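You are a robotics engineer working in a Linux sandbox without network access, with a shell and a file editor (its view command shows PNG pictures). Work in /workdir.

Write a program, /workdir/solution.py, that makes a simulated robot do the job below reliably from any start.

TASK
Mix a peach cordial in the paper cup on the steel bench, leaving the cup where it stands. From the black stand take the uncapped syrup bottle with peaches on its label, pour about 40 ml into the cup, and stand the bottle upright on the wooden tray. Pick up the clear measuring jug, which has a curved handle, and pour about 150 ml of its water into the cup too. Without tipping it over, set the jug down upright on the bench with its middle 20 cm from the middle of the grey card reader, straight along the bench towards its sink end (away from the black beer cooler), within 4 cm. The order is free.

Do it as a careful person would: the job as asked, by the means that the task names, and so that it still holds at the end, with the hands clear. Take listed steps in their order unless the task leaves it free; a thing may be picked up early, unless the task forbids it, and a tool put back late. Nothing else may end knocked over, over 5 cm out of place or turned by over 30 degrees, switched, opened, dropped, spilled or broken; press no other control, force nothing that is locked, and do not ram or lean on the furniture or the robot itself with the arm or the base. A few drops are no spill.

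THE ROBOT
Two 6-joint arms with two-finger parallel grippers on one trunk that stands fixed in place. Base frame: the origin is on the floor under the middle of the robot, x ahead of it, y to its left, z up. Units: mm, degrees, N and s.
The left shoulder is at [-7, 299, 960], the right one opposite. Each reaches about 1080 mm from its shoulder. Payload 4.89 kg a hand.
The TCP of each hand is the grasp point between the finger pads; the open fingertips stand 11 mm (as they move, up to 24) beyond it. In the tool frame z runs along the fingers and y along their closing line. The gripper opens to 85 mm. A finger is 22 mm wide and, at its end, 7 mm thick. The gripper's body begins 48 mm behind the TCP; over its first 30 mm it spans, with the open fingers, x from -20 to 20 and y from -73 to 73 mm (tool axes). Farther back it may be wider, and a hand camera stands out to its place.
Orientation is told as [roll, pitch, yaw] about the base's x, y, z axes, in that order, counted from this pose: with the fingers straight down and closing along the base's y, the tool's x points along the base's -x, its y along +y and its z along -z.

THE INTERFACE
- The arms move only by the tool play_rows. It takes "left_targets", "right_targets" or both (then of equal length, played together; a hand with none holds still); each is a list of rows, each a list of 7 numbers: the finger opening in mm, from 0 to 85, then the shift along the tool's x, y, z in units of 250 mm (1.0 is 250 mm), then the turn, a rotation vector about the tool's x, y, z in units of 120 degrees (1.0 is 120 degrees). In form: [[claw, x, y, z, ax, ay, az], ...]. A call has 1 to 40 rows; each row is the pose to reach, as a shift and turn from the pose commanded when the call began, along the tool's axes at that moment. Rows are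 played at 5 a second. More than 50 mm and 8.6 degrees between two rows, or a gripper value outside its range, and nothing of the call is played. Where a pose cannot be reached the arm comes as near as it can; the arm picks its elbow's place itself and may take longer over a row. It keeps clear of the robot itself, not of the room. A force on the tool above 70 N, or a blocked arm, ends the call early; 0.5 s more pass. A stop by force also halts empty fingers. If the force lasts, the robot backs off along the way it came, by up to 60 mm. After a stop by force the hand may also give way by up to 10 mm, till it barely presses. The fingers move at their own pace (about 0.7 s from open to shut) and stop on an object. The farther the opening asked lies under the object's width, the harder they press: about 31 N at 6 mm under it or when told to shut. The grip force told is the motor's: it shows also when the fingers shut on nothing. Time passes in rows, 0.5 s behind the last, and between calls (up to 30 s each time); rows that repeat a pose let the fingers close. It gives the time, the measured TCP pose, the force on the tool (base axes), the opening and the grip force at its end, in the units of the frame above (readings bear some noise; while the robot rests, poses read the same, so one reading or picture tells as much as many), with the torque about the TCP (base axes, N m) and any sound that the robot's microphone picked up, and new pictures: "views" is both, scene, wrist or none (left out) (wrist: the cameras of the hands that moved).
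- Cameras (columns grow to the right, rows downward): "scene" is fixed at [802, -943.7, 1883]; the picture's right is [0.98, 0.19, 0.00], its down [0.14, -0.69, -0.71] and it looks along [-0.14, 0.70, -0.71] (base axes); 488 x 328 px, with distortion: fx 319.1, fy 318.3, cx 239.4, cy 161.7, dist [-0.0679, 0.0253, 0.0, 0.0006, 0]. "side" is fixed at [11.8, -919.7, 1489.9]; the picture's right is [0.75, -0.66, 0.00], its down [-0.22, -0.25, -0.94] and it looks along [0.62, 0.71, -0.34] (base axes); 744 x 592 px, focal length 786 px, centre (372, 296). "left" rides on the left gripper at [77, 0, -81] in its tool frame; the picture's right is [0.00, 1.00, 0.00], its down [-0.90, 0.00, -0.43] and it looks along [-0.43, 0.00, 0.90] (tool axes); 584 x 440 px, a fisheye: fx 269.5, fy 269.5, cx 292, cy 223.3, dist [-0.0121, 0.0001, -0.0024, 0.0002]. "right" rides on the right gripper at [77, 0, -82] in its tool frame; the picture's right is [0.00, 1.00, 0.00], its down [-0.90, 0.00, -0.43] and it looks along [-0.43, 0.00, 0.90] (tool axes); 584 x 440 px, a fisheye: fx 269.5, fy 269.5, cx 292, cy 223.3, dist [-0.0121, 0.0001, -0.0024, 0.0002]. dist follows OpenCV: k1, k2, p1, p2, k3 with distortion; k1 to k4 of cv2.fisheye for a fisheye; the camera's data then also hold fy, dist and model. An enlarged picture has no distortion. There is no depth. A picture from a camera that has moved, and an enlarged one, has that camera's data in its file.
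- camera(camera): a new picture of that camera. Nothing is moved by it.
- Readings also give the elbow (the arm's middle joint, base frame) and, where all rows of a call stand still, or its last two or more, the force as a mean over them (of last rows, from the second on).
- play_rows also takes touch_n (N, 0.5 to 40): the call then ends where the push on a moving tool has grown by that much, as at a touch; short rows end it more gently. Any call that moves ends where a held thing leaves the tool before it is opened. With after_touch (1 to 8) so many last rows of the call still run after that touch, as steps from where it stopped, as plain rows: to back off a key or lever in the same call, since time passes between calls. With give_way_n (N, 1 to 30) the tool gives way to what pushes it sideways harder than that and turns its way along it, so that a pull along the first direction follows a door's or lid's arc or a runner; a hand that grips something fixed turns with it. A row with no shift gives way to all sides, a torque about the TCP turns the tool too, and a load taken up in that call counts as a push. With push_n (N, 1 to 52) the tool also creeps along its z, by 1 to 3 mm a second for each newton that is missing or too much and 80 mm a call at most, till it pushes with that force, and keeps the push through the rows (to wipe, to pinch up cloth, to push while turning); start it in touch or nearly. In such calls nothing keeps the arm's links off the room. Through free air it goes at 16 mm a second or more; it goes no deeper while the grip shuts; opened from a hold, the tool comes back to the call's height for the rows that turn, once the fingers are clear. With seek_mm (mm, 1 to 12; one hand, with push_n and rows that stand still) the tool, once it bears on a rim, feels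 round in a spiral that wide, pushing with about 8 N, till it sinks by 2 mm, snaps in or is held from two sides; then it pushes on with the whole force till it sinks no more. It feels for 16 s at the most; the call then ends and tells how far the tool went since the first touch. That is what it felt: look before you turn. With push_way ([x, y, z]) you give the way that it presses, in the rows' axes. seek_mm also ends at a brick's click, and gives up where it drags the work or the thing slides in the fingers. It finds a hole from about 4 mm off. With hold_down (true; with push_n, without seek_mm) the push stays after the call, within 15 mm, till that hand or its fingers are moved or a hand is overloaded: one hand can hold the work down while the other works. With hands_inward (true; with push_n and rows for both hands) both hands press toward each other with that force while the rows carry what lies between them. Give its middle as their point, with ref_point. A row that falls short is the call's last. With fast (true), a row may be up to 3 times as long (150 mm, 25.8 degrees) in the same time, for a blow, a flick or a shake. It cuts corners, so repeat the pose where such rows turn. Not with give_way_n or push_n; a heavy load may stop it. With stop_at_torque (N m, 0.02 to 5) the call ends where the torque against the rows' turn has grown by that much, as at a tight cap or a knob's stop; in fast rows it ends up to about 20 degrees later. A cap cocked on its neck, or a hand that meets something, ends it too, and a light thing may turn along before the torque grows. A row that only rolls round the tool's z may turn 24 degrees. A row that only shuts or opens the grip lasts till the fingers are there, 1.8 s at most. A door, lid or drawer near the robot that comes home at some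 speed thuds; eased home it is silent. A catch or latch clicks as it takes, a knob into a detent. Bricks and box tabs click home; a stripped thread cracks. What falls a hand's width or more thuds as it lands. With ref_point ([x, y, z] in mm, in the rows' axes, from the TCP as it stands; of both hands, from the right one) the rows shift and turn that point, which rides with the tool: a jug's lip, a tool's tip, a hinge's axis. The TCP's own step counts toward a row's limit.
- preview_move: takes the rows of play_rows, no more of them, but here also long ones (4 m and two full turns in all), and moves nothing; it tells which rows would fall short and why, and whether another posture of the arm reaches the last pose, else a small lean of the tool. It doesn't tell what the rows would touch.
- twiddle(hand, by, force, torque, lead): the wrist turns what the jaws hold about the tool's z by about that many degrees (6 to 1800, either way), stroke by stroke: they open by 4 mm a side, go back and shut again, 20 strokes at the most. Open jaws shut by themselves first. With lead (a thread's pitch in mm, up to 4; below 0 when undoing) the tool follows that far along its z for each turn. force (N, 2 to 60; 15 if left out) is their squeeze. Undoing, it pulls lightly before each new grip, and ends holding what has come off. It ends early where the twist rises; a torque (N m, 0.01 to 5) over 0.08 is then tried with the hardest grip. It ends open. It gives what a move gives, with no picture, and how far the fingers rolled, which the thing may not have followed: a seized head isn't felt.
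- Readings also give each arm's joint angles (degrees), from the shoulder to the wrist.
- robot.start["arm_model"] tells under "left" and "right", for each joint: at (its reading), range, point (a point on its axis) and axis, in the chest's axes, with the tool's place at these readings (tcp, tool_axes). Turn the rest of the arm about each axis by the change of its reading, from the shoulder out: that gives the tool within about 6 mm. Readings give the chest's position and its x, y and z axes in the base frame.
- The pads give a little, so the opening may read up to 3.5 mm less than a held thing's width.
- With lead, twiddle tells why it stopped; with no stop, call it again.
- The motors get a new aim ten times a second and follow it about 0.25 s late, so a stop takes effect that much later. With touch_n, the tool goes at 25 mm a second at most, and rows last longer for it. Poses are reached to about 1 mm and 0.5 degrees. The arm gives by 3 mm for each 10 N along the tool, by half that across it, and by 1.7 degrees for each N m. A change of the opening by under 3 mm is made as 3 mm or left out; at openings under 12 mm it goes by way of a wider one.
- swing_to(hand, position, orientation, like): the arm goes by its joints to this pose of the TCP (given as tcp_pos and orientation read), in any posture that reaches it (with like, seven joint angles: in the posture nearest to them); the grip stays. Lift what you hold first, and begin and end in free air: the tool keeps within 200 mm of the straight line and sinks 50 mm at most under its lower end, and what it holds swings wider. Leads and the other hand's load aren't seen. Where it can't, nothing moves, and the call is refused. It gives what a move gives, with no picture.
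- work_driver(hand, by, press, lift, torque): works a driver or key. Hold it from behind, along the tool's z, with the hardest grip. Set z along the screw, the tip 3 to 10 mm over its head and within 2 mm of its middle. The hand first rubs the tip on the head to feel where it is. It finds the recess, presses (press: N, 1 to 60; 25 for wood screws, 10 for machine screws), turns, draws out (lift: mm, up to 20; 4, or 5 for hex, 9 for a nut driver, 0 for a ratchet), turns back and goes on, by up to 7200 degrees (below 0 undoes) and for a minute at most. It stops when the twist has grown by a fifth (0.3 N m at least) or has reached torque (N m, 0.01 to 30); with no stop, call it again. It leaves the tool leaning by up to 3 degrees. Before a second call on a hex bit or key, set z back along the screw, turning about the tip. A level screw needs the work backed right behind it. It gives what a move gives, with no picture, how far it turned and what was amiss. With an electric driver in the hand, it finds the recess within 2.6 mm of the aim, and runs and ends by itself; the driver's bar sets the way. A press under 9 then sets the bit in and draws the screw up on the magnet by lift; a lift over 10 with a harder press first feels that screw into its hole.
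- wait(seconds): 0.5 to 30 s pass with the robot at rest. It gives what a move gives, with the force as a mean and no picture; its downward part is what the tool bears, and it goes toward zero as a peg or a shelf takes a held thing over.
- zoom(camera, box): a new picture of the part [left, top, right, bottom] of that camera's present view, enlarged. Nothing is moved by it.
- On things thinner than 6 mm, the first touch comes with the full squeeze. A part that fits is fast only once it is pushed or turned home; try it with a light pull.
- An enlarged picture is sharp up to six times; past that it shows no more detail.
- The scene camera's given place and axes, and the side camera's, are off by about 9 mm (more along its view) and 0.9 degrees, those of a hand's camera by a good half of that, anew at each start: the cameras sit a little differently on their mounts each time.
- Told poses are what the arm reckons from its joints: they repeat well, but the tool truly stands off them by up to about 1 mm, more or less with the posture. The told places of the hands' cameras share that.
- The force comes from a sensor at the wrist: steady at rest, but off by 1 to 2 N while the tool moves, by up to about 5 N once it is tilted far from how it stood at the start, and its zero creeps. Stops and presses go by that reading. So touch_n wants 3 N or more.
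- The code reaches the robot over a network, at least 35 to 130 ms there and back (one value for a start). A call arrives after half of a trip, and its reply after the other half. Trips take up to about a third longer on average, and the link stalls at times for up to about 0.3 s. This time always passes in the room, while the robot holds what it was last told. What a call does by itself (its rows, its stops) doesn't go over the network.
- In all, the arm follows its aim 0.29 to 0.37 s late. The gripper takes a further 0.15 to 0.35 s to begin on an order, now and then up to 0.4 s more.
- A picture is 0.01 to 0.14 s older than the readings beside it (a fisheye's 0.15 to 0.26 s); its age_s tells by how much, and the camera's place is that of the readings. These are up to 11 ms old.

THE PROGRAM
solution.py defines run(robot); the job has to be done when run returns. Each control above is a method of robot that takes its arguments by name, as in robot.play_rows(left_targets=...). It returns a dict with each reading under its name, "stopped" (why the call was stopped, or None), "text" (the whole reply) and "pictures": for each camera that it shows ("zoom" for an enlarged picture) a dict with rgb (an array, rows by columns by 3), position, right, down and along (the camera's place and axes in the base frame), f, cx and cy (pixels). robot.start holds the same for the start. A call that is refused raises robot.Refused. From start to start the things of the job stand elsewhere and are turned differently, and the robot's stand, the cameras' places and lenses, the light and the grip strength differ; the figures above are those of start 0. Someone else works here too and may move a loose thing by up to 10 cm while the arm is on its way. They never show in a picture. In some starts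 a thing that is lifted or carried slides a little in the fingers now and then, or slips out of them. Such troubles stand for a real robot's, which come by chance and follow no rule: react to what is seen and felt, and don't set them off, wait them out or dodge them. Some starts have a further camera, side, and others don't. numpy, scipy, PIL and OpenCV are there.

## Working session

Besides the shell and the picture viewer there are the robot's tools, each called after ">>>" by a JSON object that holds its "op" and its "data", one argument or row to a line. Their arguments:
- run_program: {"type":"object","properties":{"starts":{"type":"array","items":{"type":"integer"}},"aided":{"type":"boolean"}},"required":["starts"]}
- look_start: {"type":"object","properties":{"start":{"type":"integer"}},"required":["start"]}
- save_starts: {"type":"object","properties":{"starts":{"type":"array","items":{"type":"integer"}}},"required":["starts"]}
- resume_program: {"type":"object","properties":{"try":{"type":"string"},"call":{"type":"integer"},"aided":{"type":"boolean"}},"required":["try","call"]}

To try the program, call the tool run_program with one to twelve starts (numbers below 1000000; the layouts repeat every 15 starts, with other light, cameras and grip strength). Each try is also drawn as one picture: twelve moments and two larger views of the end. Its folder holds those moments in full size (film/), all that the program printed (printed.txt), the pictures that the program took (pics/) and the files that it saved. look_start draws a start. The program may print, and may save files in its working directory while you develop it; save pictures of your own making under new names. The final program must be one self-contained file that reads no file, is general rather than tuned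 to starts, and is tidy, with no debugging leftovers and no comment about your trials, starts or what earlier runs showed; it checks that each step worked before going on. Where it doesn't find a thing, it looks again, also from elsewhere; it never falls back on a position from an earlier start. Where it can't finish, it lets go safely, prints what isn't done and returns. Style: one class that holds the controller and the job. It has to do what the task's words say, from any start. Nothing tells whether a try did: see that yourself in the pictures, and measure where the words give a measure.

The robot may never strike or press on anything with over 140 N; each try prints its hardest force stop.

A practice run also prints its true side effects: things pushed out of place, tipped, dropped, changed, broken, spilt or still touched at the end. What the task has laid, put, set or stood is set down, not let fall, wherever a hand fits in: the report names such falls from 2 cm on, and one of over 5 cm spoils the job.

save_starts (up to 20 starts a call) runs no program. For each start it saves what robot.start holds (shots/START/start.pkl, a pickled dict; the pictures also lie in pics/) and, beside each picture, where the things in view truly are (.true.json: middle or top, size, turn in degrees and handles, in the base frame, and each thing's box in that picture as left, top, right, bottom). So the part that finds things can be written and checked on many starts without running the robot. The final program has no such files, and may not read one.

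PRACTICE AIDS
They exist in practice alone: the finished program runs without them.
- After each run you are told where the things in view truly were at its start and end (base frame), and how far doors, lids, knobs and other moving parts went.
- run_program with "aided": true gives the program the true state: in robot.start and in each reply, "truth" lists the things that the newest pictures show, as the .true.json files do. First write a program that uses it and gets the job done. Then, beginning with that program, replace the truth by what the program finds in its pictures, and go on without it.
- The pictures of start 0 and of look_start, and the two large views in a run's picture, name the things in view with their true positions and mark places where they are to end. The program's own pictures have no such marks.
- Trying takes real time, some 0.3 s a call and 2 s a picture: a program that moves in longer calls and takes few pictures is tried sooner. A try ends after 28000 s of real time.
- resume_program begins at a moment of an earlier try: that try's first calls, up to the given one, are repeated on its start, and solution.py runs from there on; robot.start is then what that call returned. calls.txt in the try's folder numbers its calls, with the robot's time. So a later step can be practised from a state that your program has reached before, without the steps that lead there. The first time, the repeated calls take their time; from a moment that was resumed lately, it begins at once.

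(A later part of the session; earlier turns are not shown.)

View /workdir/runs/013_start0/film.png

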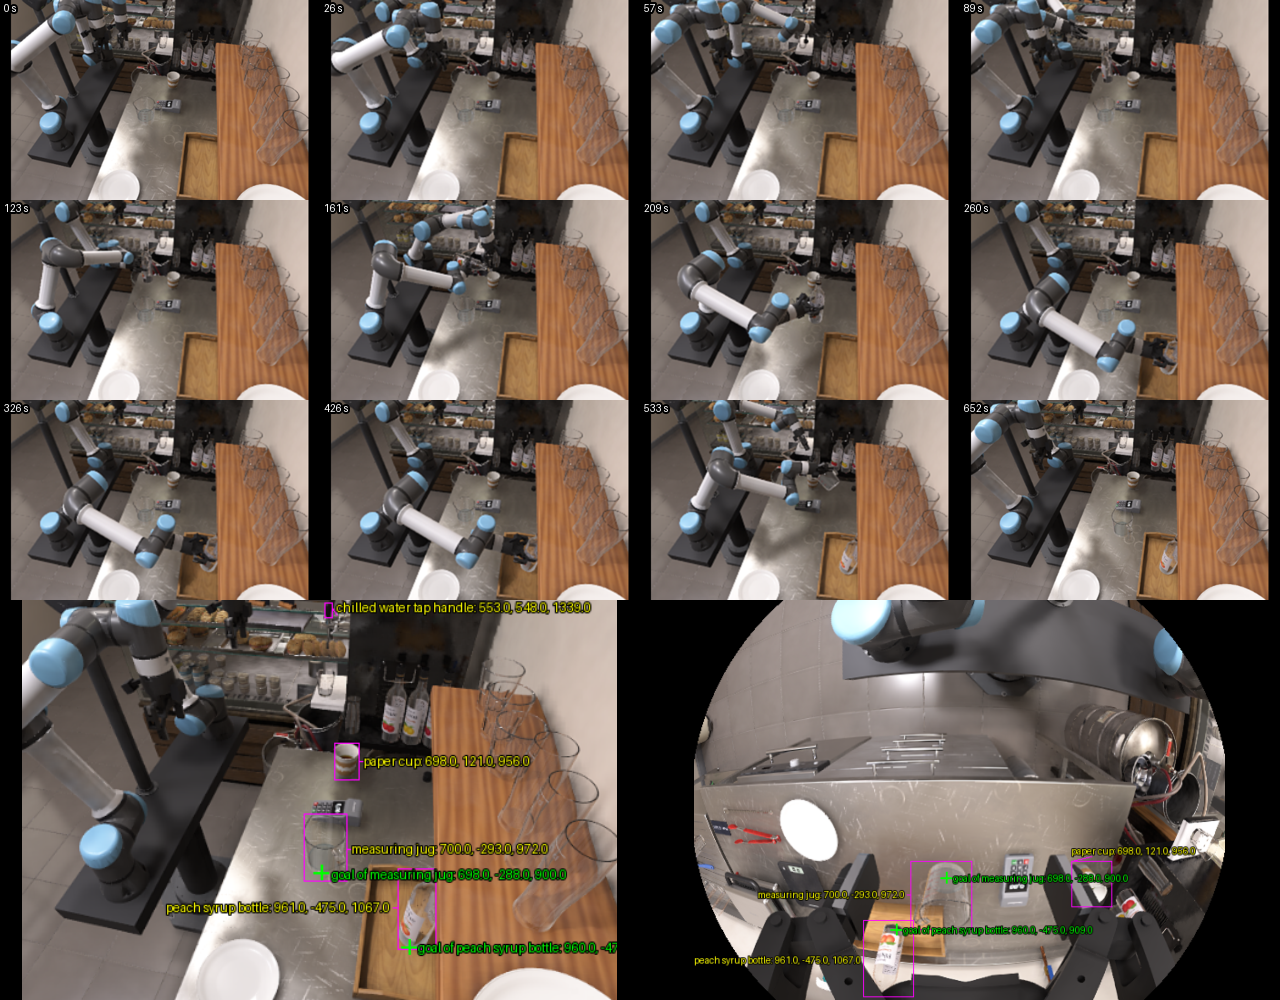

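```bash
cd /workdir && cat mk.sh && wc -l src/*.py && cat src/a_geom.py
```

```text
cd /workdir; cat src/a_geom.py src/b_view.py src/b_find.py src/c_motion.py src/d_look.py src/e_job.py $(for x in "$@"; do echo src/$x.py; done) > solution.py; python -m py_compile solution.py && wc -l solution.py
  422 src/a_geom.py
  282 src/b_find.py
  154 src/b_view.py
  240 src/c_motion.py
  136 src/d_look.py
   76 src/d_plan.py
  328 src/e_job.py
   50 src/x_exp.py
   79 src/x_exp2.py
   20 src/x_survey.py
   54 src/z_debug.py
 1841 total
"""Mixes a peach cordial: syrup from the bottle and water from the jug go into the paper cup.

The right hand pours while the left hand's camera reads the level in the cup. Every move is
checked beforehand against a model of the room and of the things found on the bench.
Units are mm, ml, degrees and N; a pose is (position, axes) in the base frame.
"""
import functools
import itertools
import math
import warnings
from types import SimpleNamespace

import cv2
import numpy as np
from scipy import ndimage
from scipy.optimize import least_squares, minimize
from scipy.sparse.csgraph import dijkstra
from scipy.spatial.distance import cdist
from scipy.spatial.transform import Rotation

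UP = np.array([0.0, 0.0, 1.0])
FINGERS_DOWN = np.diag([-1.0, 1.0, -1.0])
OTHER = {"left": "right", "right": "left"}

# The arms: link lengths, joint ranges and the hand camera's mount.
SHOULDER = np.array([60.0, -420.0, 960.0])
UPPER_ARM, FOREARM, WRIST_SIDE, WRIST_STEP, TOOL_LENGTH = 425.0, 392.0, 134.0, 100.0, 242.0
JOINT_RANGE = np.array([[-167, 167], [-92, 109], [12, 160], [-62, 269], [-167, 167], [-171, 171.0]])
MIRROR = {"left": np.array([1.0, -1.0, 1.0]), "right": np.ones(3)}
CAMERA_PLACE = np.array([77.0, 0.0, -81.5])
CAMERA_AXES = np.array([[0.0, -0.9025, -0.4308], [1.0, 0.0, 0.0], [0.0, -0.4308, 0.9025]])

# The furniture as boxes (x0, x1, y0, y1, z0, z1), from the bench's front corner at the cooler end.
BENCH_TOP = 900.0
FURNITURE = {
    "bench": (0, 720, -1500, 0, 0, 900),
    "stand": (235, 760, 95, 580, 0, 900),
    "wall": (710, 920, -1520, 880, 0, 2500),
    "stop cock": (660, 740, -175, -105, 900, 1090),
    "shelf": (482, 740, -1520, -337, 1392, 1425),
    "glasses": (530, 740, -1520, -350, 1425, 1620),
    "bracket": (520, 740, -475, -440, 1335, 1400),
    "bracket foot": (600, 740, -475, -440, 1225, 1400),
    "cooler": (248, 740, 208, 580, 900, 1850),
    "cooler handle": (380, 505, 180, 210, 1130, 1220),
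    "bottles": (318, 680, 102, 185, 900, 1230),
    "beer glass": (248, 308, 131, 191, 900, 1060),
    "taps": (105, 250, 260, 500, 1150, 1490),
    "drip tray": (80, 250, 220, 500, 900, 1075),
    "keg": (-180, 235, -5, 580, 0, 900),
    "counter": (-880, 740, 580, 1180, 0, 1500),
    "plate": (35, 245, -1015, -805, 900, 925),
    "sponge": (350, 740, -1520, -920, 900, 955),
    "spray": (595, 740, -1040, -915, 900, 1180),
    "grill": (400, 740, -1520, -1140, 900, 1120),
    "bottle cap": (560, 615, -115, -62, 900, 930),
}
NEAREST_ROOM = (np.array([250.0, 140.0, 0.0]), np.eye(3))
TRUNK = [(-130, 180, -510, 510, 0, 805), (-135, -50, -45, 65, 0, 1900)]

# The things, each in its own frame: z up from its foot, the jug's x towards its handle.
CUP_HEIGHT, CUP_RADIUS, CUP_ROLL = 112.0, 44.7, 1.6
CUP_FLOOR, CUP_FLOOR_BORE, CUP_TOP_BORE = 6.0, 29.5, 42.0
WALL_HEIGHTS = np.arange(-6, 102, 0.25)
JUG_HEIGHT, JUG_RADIUS, JUG_RIM, JUG_SPOUT, JUG_HANDLE, JUG_MIDDLE = 145.0, 59.5, 58.5, 71.0, 94.5, 7.0
BOTTLE_HEIGHT, BOTTLE_RADIUS, NECK_RADIUS, STRIPE_HEIGHT = 316.0, 38.0, 14.5, 288.0
READER_HALF, TRAY_HALF, TRAY_FLOOR = (88.0, 41.0), (174.0, 129.0), 9.0

SYRUP_ML, WATER_ML, JUG_FROM_READER = 40.0, 150.0, 200.0
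LIFT = 30.0


def unit(v):
    v = np.asarray(v, float)
    return v / np.linalg.norm(v, axis=-1, keepdims=True)


def turn(axis, degrees):
    return Rotation.from_rotvec(unit(axis) * math.radians(degrees)).as_matrix()


def heading(degrees):
    return np.array([math.cos(math.radians(degrees)), math.sin(math.radians(degrees)), 0.0])


def bearing(v):
    return math.degrees(math.atan2(v[1], v[0]))


def wrap(degrees):
    return (degrees + 180.0) % 360.0 - 180.0


def axes_along(z, x):
    """Axes with the given z and an x as near as can be to the given one."""
    z = unit(z)
    x = unit(x - z * np.dot(x, z))
    return np.column_stack([x, np.cross(z, x), z])


def angle_between(a, b):
    return math.degrees(Rotation.from_matrix(a.T @ b).magnitude())


def compose(a, b):
    return a[0] + a[1] @ b[0], a[1] @ b[1]


def invert(a):
    return -a[1].T @ a[0], a[1].T


def shifted(pose, by):
    return pose[0] + by, pose[1]


def line(a, b, mm=20.0, degrees=6.0):
    """Evenly spaced poses after a, up to and including b."""
    spin = Rotation.from_matrix(a[1].T @ b[1]).as_rotvec()
    n = math.ceil(max(1, np.linalg.norm(b[0] - a[0]) / mm, math.degrees(np.linalg.norm(spin)) / degrees))
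    parts = np.arange(1, n + 1) / n
    turns = Rotation.from_rotvec(np.outer(parts, spin)).as_matrix()
    return [(a[0] + (b[0] - a[0]) * s, a[1] @ r) for s, r in zip(parts, turns)]


def lines(poses, mm=20.0):
    """Evenly spaced poses from each of the poses to the next."""
    return [pose for a, b in zip(poses, poses[1:]) for pose in line(a, b, mm)]


def camera_pose(eye, target, roll):
    """The tool pose that has its camera at eye, looking at target; roll 0 puts the fingers above."""
    along = unit(target - eye)
    down = turn(along, roll) @ axes_along(along, UP + [0.01, 0, 0])[:, 0]
    axes = np.column_stack([np.cross(down, along), down, along]) @ CAMERA_AXES.T
    return eye - axes @ CAMERA_PLACE, axes


def rowdot(a, b):
    return np.sum(a * b, axis=-1)


def forward(hand, joints):
    """TCP positions, tool axes and the arm's corner points for an array of joint angles."""
    q = np.radians(np.atleast_2d(joints))[:, :, None]
    zero = np.zeros_like(q[:, 0])
    ahead = np.hstack([np.cos(q[:, 0]), np.sin(q[:, 0]), zero])
    side = np.cross(UP, ahead)
    pitch = q[:, 1] + q[:, 2] - q[:, 3]
    step = ahead * np.cos(pitch) - UP * np.sin(pitch)
    z = side * np.cos(q[:, 4]) - np.cross(step, side) * np.sin(q[:, 4])
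    x = -step * np.cos(q[:, 5]) - np.cross(z, step) * np.sin(q[:, 5])
    elbow = SHOULDER + UPPER_ARM * (ahead * np.sin(q[:, 1]) + UP * np.cos(q[:, 1]))
    wrist = elbow + FOREARM * (ahead * np.sin(q[:, 1] + q[:, 2]) + UP * np.cos(q[:, 1] + q[:, 2]))
    beside = WRIST_SIDE * side
    centre = wrist + beside + WRIST_STEP * step
    m = MIRROR[hand]
    corners = np.stack([SHOULDER + beside, elbow + beside, elbow, wrist, wrist + beside, centre], 1) * m
    x, z = x * m, z * m
    return corners[:, -1] + TOOL_LENGTH * z, np.stack([x, np.cross(z, x), z], 2), corners


def inverse(hand, poses, wrist):
    """Joint angles for each pose, NaN where it is out of reach; wrist is the fifth joint's sign."""
    m = MIRROR[hand]
    axes = np.array([pose[1] for pose in poses])
    x, z = axes[:, :, 0] * m, axes[:, :, 2] * m
    centre = np.array([pose[0] for pose in poses]) * m - TOOL_LENGTH * z - SHOULDER
    out = np.hypot(centre[:, 0], centre[:, 1])
    q1 = np.arctan2(centre[:, 1], centre[:, 0]) - np.arcsin(WRIST_SIDE / np.maximum(out, 200))
    ahead = np.column_stack([np.cos(q1), np.sin(q1), 0 * q1])
    side = np.cross(UP, ahead)
    q5 = wrist * np.arccos(np.clip(rowdot(z, side), -1, 1))
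    pitch = np.arctan2(-wrist * rowdot(z, ahead), -wrist * z[:, 2])
    step = ahead * np.cos(pitch)[:, None] - np.outer(np.sin(pitch), UP)
    q6 = np.arctan2(-rowdot(x, np.cross(z, step)), -rowdot(x, step))
    far = rowdot(centre - WRIST_STEP * step, ahead)
    high = centre[:, 2] - WRIST_STEP * step[:, 2]
    bend = np.clip((far ** 2 + high ** 2 - UPPER_ARM ** 2 - FOREARM ** 2) / (2 * UPPER_ARM * FOREARM), -1, 1)
    q3 = np.arccos(bend)
    q2 = np.arctan2(far, high) - np.arctan2(FOREARM * np.sin(q3), UPPER_ARM + FOREARM * bend)
    q = np.degrees(np.column_stack([q1, q2, q3, q2 + q3 - pitch, q5, q6]))
    q[:, 3] = (q[:, 3] + 76) % 360 - 76
    within = ((q >= JOINT_RANGE[:, 0]) & (q <= JOINT_RANGE[:, 1])).all(axis=1)
    q[~within | (out < 200)] = np.nan
    return q


def inverse_path(hand, poses, wrist):
    """Like inverse, but also NaN where a joint would have to jump between two poses."""
    q = inverse(hand, poses, wrist)
    q[1:][np.abs(np.diff(q, axis=0)).max(axis=1) > 25] = np.nan
    return q


def joint_line(hand, a, b):
    """Joint angles after a, up to and including b, close enough together to be rows."""
    tcp, axes, _ = forward(hand, np.linspace(a, b, 13))
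    spins = Rotation.from_matrix(axes[:-1].transpose(0, 2, 1) @ axes[1:]).magnitude()
    pace = max(np.linalg.norm(np.diff(tcp, axis=0), axis=1).max() / 40, math.degrees(spins.max()) / 7.5)
    return np.linspace(a, b, math.ceil(max(12 * pace, np.abs(b - a).max() / 9, 1)) + 1)[1:]


def cheapest_chain(costs, strides, leg):
    """The joined legs of a cheap way from node 0 to node 1, or None; leg(a, b) is None where it is barred.

    Steps within the nodes' strides are tried first, as they are seldom barred; then corners are cut.
    """
    leg = functools.cache(leg)
    weights = costs * (1 + (costs / (strides[:, None] + strides)) ** 2)
    for _ in range(120):
        spent, before = dijkstra(weights, indices=0, return_predecessors=True)
        if spent[1] == math.inf:
            return None
        chain = [1]
        while chain[0]:
            chain.insert(0, before[chain[0]])
        barred = [(a, b) for a, b in zip(chain, chain[1:]) if leg(a, b) is None]
        if not barred:
            break
        for a, b in barred:
            weights[a, b] = weights[b, a] = math.inf
    else:
        return None
    path = []
    while len(chain) > 1:
        spent = np.cumsum([0, *costs[chain[:-1], chain[1:]]])
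        skip = next(i for i in range(len(chain) - 1, 0, -1)
                    if costs[chain[0], chain[i]] <= spent[i] and leg(chain[0], chain[i]))
        path, chain = path + leg(chain[0], chain[skip]), chain[skip:]
    return path


def finger_spheres(opening):
    half = opening / 2
    finger = [(half + 3, 12, 12), (half + 9, -8, 14), (half + 19, -28, 16), (half * 0.6 + 38, -48, 16),
              (half * 0.25 + 50, -70, 17)]
    return np.array([(0, side * y, z, r) for side in (-1, 1) for y, z, r in finger], float)


HAND_SPHERES = np.array([(0, 0, -72, 27), (0, 0, -110, 42), (0, 0, -150, 42), (0, 0, -195, 45), (0, 0, -242, 52),
                         (0, 0, -265, 45), (-43, 0, -105, 23), (82, 0, -97, 22), (55, 0, -110, 14)], float)
# Spheres along the links: first corner, second corner, part of the way, radius.
LINK_SPHERES = np.array([(0, 1, s, 60) for s in np.linspace(0.18, 1.05, 7)] + [(1, 2, s, 64) for s in (0.5, 1.05)]
                        + [(2, 3, s, 47) for s in np.linspace(0.15, 1, 8)]
                        + [(3, 4, s, 48) for s in (-0.12, 0.35, 0.7, 1.0)]
                        + [(4, 5, s, 48) for s in (-0.2, 0.5)])


def arm_spheres(hand, joints, in_tool):
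    """Centres (poses by spheres by 3) and radii of spheres that cover the arm and those in its tool."""
    tcp, axes, corners = forward(hand, joints)
    a, b = corners[:, LINK_SPHERES[:, 0].astype(int)], corners[:, LINK_SPHERES[:, 1].astype(int)]
    in_tool = np.vstack([HAND_SPHERES, in_tool])
    held = tcp[:, None] + in_tool[:, :3] @ axes.transpose(0, 2, 1)
    return np.hstack([a + (b - a) * LINK_SPHERES[:, 2:3], held]), np.r_[LINK_SPHERES[:, 3], in_tool[:, 3]]


def gaps_between(a, a_radii, b, b_radii):
    """For each pose, the least gap between two sets of spheres."""
    squares = rowdot(a, a)[:, :, None] + rowdot(b, b)[:, None] - 2 * a @ b.transpose(0, 2, 1)
    return (np.sqrt(np.maximum(squares, 0)) - a_radii[:, None] - b_radii).min(axis=(1, 2))


def box_distance(points, boxes):
    """How far each point is from the nearest box (x0, x1, y0, y1, z0, z1); below 0 inside one."""
    boxes = np.asarray(boxes, float)
    gap = np.maximum(boxes[:, ::2] - points[..., None, :], points[..., None, :] - boxes[:, 1::2])
    outside = np.sqrt(np.sum(np.maximum(gap, 0) ** 2, axis=-1))
    return (outside + np.minimum(gap.max(axis=-1), 0)).min(axis=-1)


def post_distance(points, place, radius, top):
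    """How far each point is from an upright cylinder."""
    aside = np.hypot(points[..., 0] - place[0], points[..., 1] - place[1]) - radius
    above = points[..., 2] - top
    return np.hypot(np.maximum(aside, 0), np.maximum(above, 0)) + np.minimum(np.maximum(aside, above), 0)


def ring(count, radius, z, size):
    return [(*(radius * heading(360 * i / count))[:2], z, size) for i in range(count)]


LOAD_SPHERES = {
    "bottle": np.array(ring(6, 26, 13, 14) + [(0, 0, z, 40) for z in range(45, 200, 30)]
                       + [(0, 0, 228, 27), (0, 0, 260, 16), (0, 0, 285, 15), (0, 0, 305, 14)], float),
    "jug": np.array(ring(8, 38, 14, 15) + ring(10, 52, 137, 9) + [(0, 0, 54, 54), (0, 0, 92, 56), (-67, 0, 140, 6)]
                    + [(94, 0, z, 13) for z in (45, 70, 95, 125)], float),
}


def load_spheres(grip):
    """Spheres in the tool's frame that cover the thing in a grip, if there is one."""
    if grip is None:
        return np.zeros((0, 4))
    (place, axes), spheres = grip.in_tool, LOAD_SPHERES[grip.thing]
    return np.column_stack([place + spheres[:, :3] @ axes.T, spheres[:, 3]])


def thing_distance(name, pose, points):
    """How far each point is from a thing that stands at pose."""
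    p = (points - pose[0]) @ pose[1]
    if name == "cup":
        return post_distance(p, (0, 0), CUP_RADIUS + 1, CUP_HEIGHT)
    if name == "bottle":
        return np.minimum(post_distance(p, (0, 0), BOTTLE_RADIUS + 1, 225), post_distance(p, (0, 0), 18, BOTTLE_HEIGHT))
    if name == "jug":
        parts = [((0, 0), JUG_RADIUS + 1), ((-60, 0), 14), ((70, 0), 14), ((90, 0), 14)]
        return np.min([post_distance(p, at, radius, JUG_HEIGHT) for at, radius in parts], axis=0)
    if name == "reader":
        x, y = READER_HALF
        return box_distance(p, [(-x, x, -y, y, -50, 54)])
    x, y = TRAY_HALF
    return box_distance(p, [(-x, x, -y, 12 - y, -50, 52), (-x, x, y - 12, y, -50, 52),
                            (-x, 12 - x, -y, y, -50, 80), (x - 12, x, -y, y, -50, 80)])


def other_bottles(place):
    """Boxes for the bottles in the row on the stand, but for one that stands at the place in the room."""
    first, last, front, back, foot, top = FURNITURE["bottles"]
    parts = {"nearer": (first, place[0] - 47), "farther": (place[0] + 47, last)}
    boxes = {}
    for side, (x0, x1) in parts.items():
        if x1 - x0 > BOTTLE_RADIUS:
            boxes[side + " bottles"] = (x0, x1, front, back, foot, top - 85)
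            boxes[side + " necks"] = (x0 + 19, x1 - 19, front + 19, back - 19, foot, top)
    return boxes


def standing(place, yaw=0.0, lift=0.0):
    """The pose of a thing that stands on the bench, or that much above it."""
    return np.array([place[0], place[1], BENCH_TOP + lift]), turn(UP, yaw)


# ---- Grips and poses

def looking_down(x, y, z, yaw=0, lean=0):
    return np.array([x, y, z], float), turn(UP, yaw) @ turn([0, -1, 0], lean) @ FINGERS_DOWN


def make_grip(thing, hand, wrist, opening, widths, place, axes, stations):
    """A way to hold a thing: the tool at place and axes in the thing's frame.

    The fingers come in at the opening, by way of the stations (back, up), and shut to within the widths.
    """
    return SimpleNamespace(thing=thing, hand=hand, wrist=wrist, opening=opening, widths=widths, stations=stations,
                           in_tool=invert((np.array(place, float), axes)))


def neck_grip(lean):
    """From above at a slant, with the camera underneath."""
    axes = axes_along(turn([0, 1, 0], lean) @ heading(0), -UP)
    return make_grip("bottle", "left", 1, 65, (24, 38), (0, 0, 285), axes, [(130, 110), (65, 30)])


def body_grip():
    axes = axes_along(turn([0, 1, 0], 8) @ heading(0), UP)
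    return make_grip("bottle", "right", -1, 85, (66, 80), (-3, 0, 140), axes, [(135, 110), (66, 55)])


def handle_grip(side, wrist):
    """From the side, with one finger between the handle's bar and the jug."""
    axes = axes_along(turn(UP, 90 * side) @ turn([0, 1, 0], 30) @ heading(0), UP)
    place = [JUG_HANDLE + 1.5, 0, 80] - 7 * axes[:, 2]
    return make_grip("jug", "right", wrist, 24, (5, 17), place, axes, [(85, 90), (60, 0)])


def tool_for(grip, pose):
    """The tool's pose when the thing in its grip is at pose."""
    return compose(pose, invert(grip.in_tool))


def way_in(grip, tool):
    """The tool's poses at the grip's stations and, last, at the thing."""
    ahead = unit(tool[1][:, 2] * [1, 1, 0])
    return [shifted(tool, up * UP - back * ahead) for back, up in grip.stations] + [tool]


@functools.cache
def parked_body(hand):
    centres, radii = arm_spheres(hand, inverse(hand, [PARKING[hand]], 1), finger_spheres(85))
    return centres[0], radii


def pour_pose(name, cup, way, spin, tilt):
    """The pose of a vessel that is tilted towards the heading way, with its lip over the cup."""
    axes = turn(heading(way + 90), tilt) @ turn(UP, way + spin)
    if name == "jug":
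        lip, foot, short, gap = np.array([-JUG_SPOUT, 0, JUG_HEIGHT]), 52.0, 16.0, 22.0
    else:
        lip, foot, short, gap = turn(UP, -spin) @ [NECK_RADIUS - 2, 0, BOTTLE_HEIGHT], BOTTLE_RADIUS, 12.0, 24.0
    a = math.radians(tilt)
    under = lip[2] * math.cos(a) + (foot - math.hypot(*lip[:2])) * math.sin(a)
    height = max(CUP_HEIGHT + gap, under + LIFT + min(tilt, 15))
    back = short + max(0.0, 40 - tilt) * (2.2 if name == "bottle" else 0.7)
    return cup[0] + height * UP - back * heading(way) - axes @ lip, axes


PARKING = {"left": looking_down(300, 250, 1330), "right": looking_down(300, -250, 1330)}
SURVEY = {"left": [(380, 200, 1330, 0, 0), (440, 90, 1300, 60, 0), (450, 120, 1330, -55, 0), (470, 20, 1340, 5, 25)],
          "right": [(380, -300, 1330, 0, 0), (450, -200, 1300, 55, 0), (450, -420, 1300, -50, 0),
                    (470, -330, 1340, -5, 25)]}
NECK_GRIPS = [neck_grip(30), neck_grip(42), neck_grip(20)]
BODY_GRIP = body_grip()
HANDLE_GRIPS = [handle_grip(side, wrist) for wrist in (1, -1) for side in (1, -1)]

# How to look at a thing: the height of its mark, the mm to show around that, the slants to look from,
# and the least score that counts as a sighting.
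SIGHTS = {
    "cup": SimpleNamespace(height=65, size=85, slants=(30, 48), score=0.35),
    "jug": SimpleNamespace(height=140, size=100, slants=(12, 40), score=0.25),
    "bottle": SimpleNamespace(height=STRIPE_HEIGHT, size=35, slants=(48, 65), score=0.28),
    "reader": SimpleNamespace(height=30, size=115, slants=(8, 40), score=0.5),
    "tray": SimpleNamespace(height=30, size=330, slants=(10, 55), score=0.7),
}

# How to pour: the tilt that is still dry (for no weight, and less per N), the greatest tilt, the greatest step,
# the ml still to come for each degree of a step, and the ml that may be missing in the end.
POURING = {
    "bottle": SimpleNamespace(dry=(100.0, 1.6), most=112.0, step=0.7, ml_per_degree=55.0, slack=2.5, edge=0.5),
    "jug": SimpleNamespace(dry=(77.0, 4.7), most=85.0, step=1.0, ml_per_degree=60.0, slack=5.0, edge=0.15),
}
```

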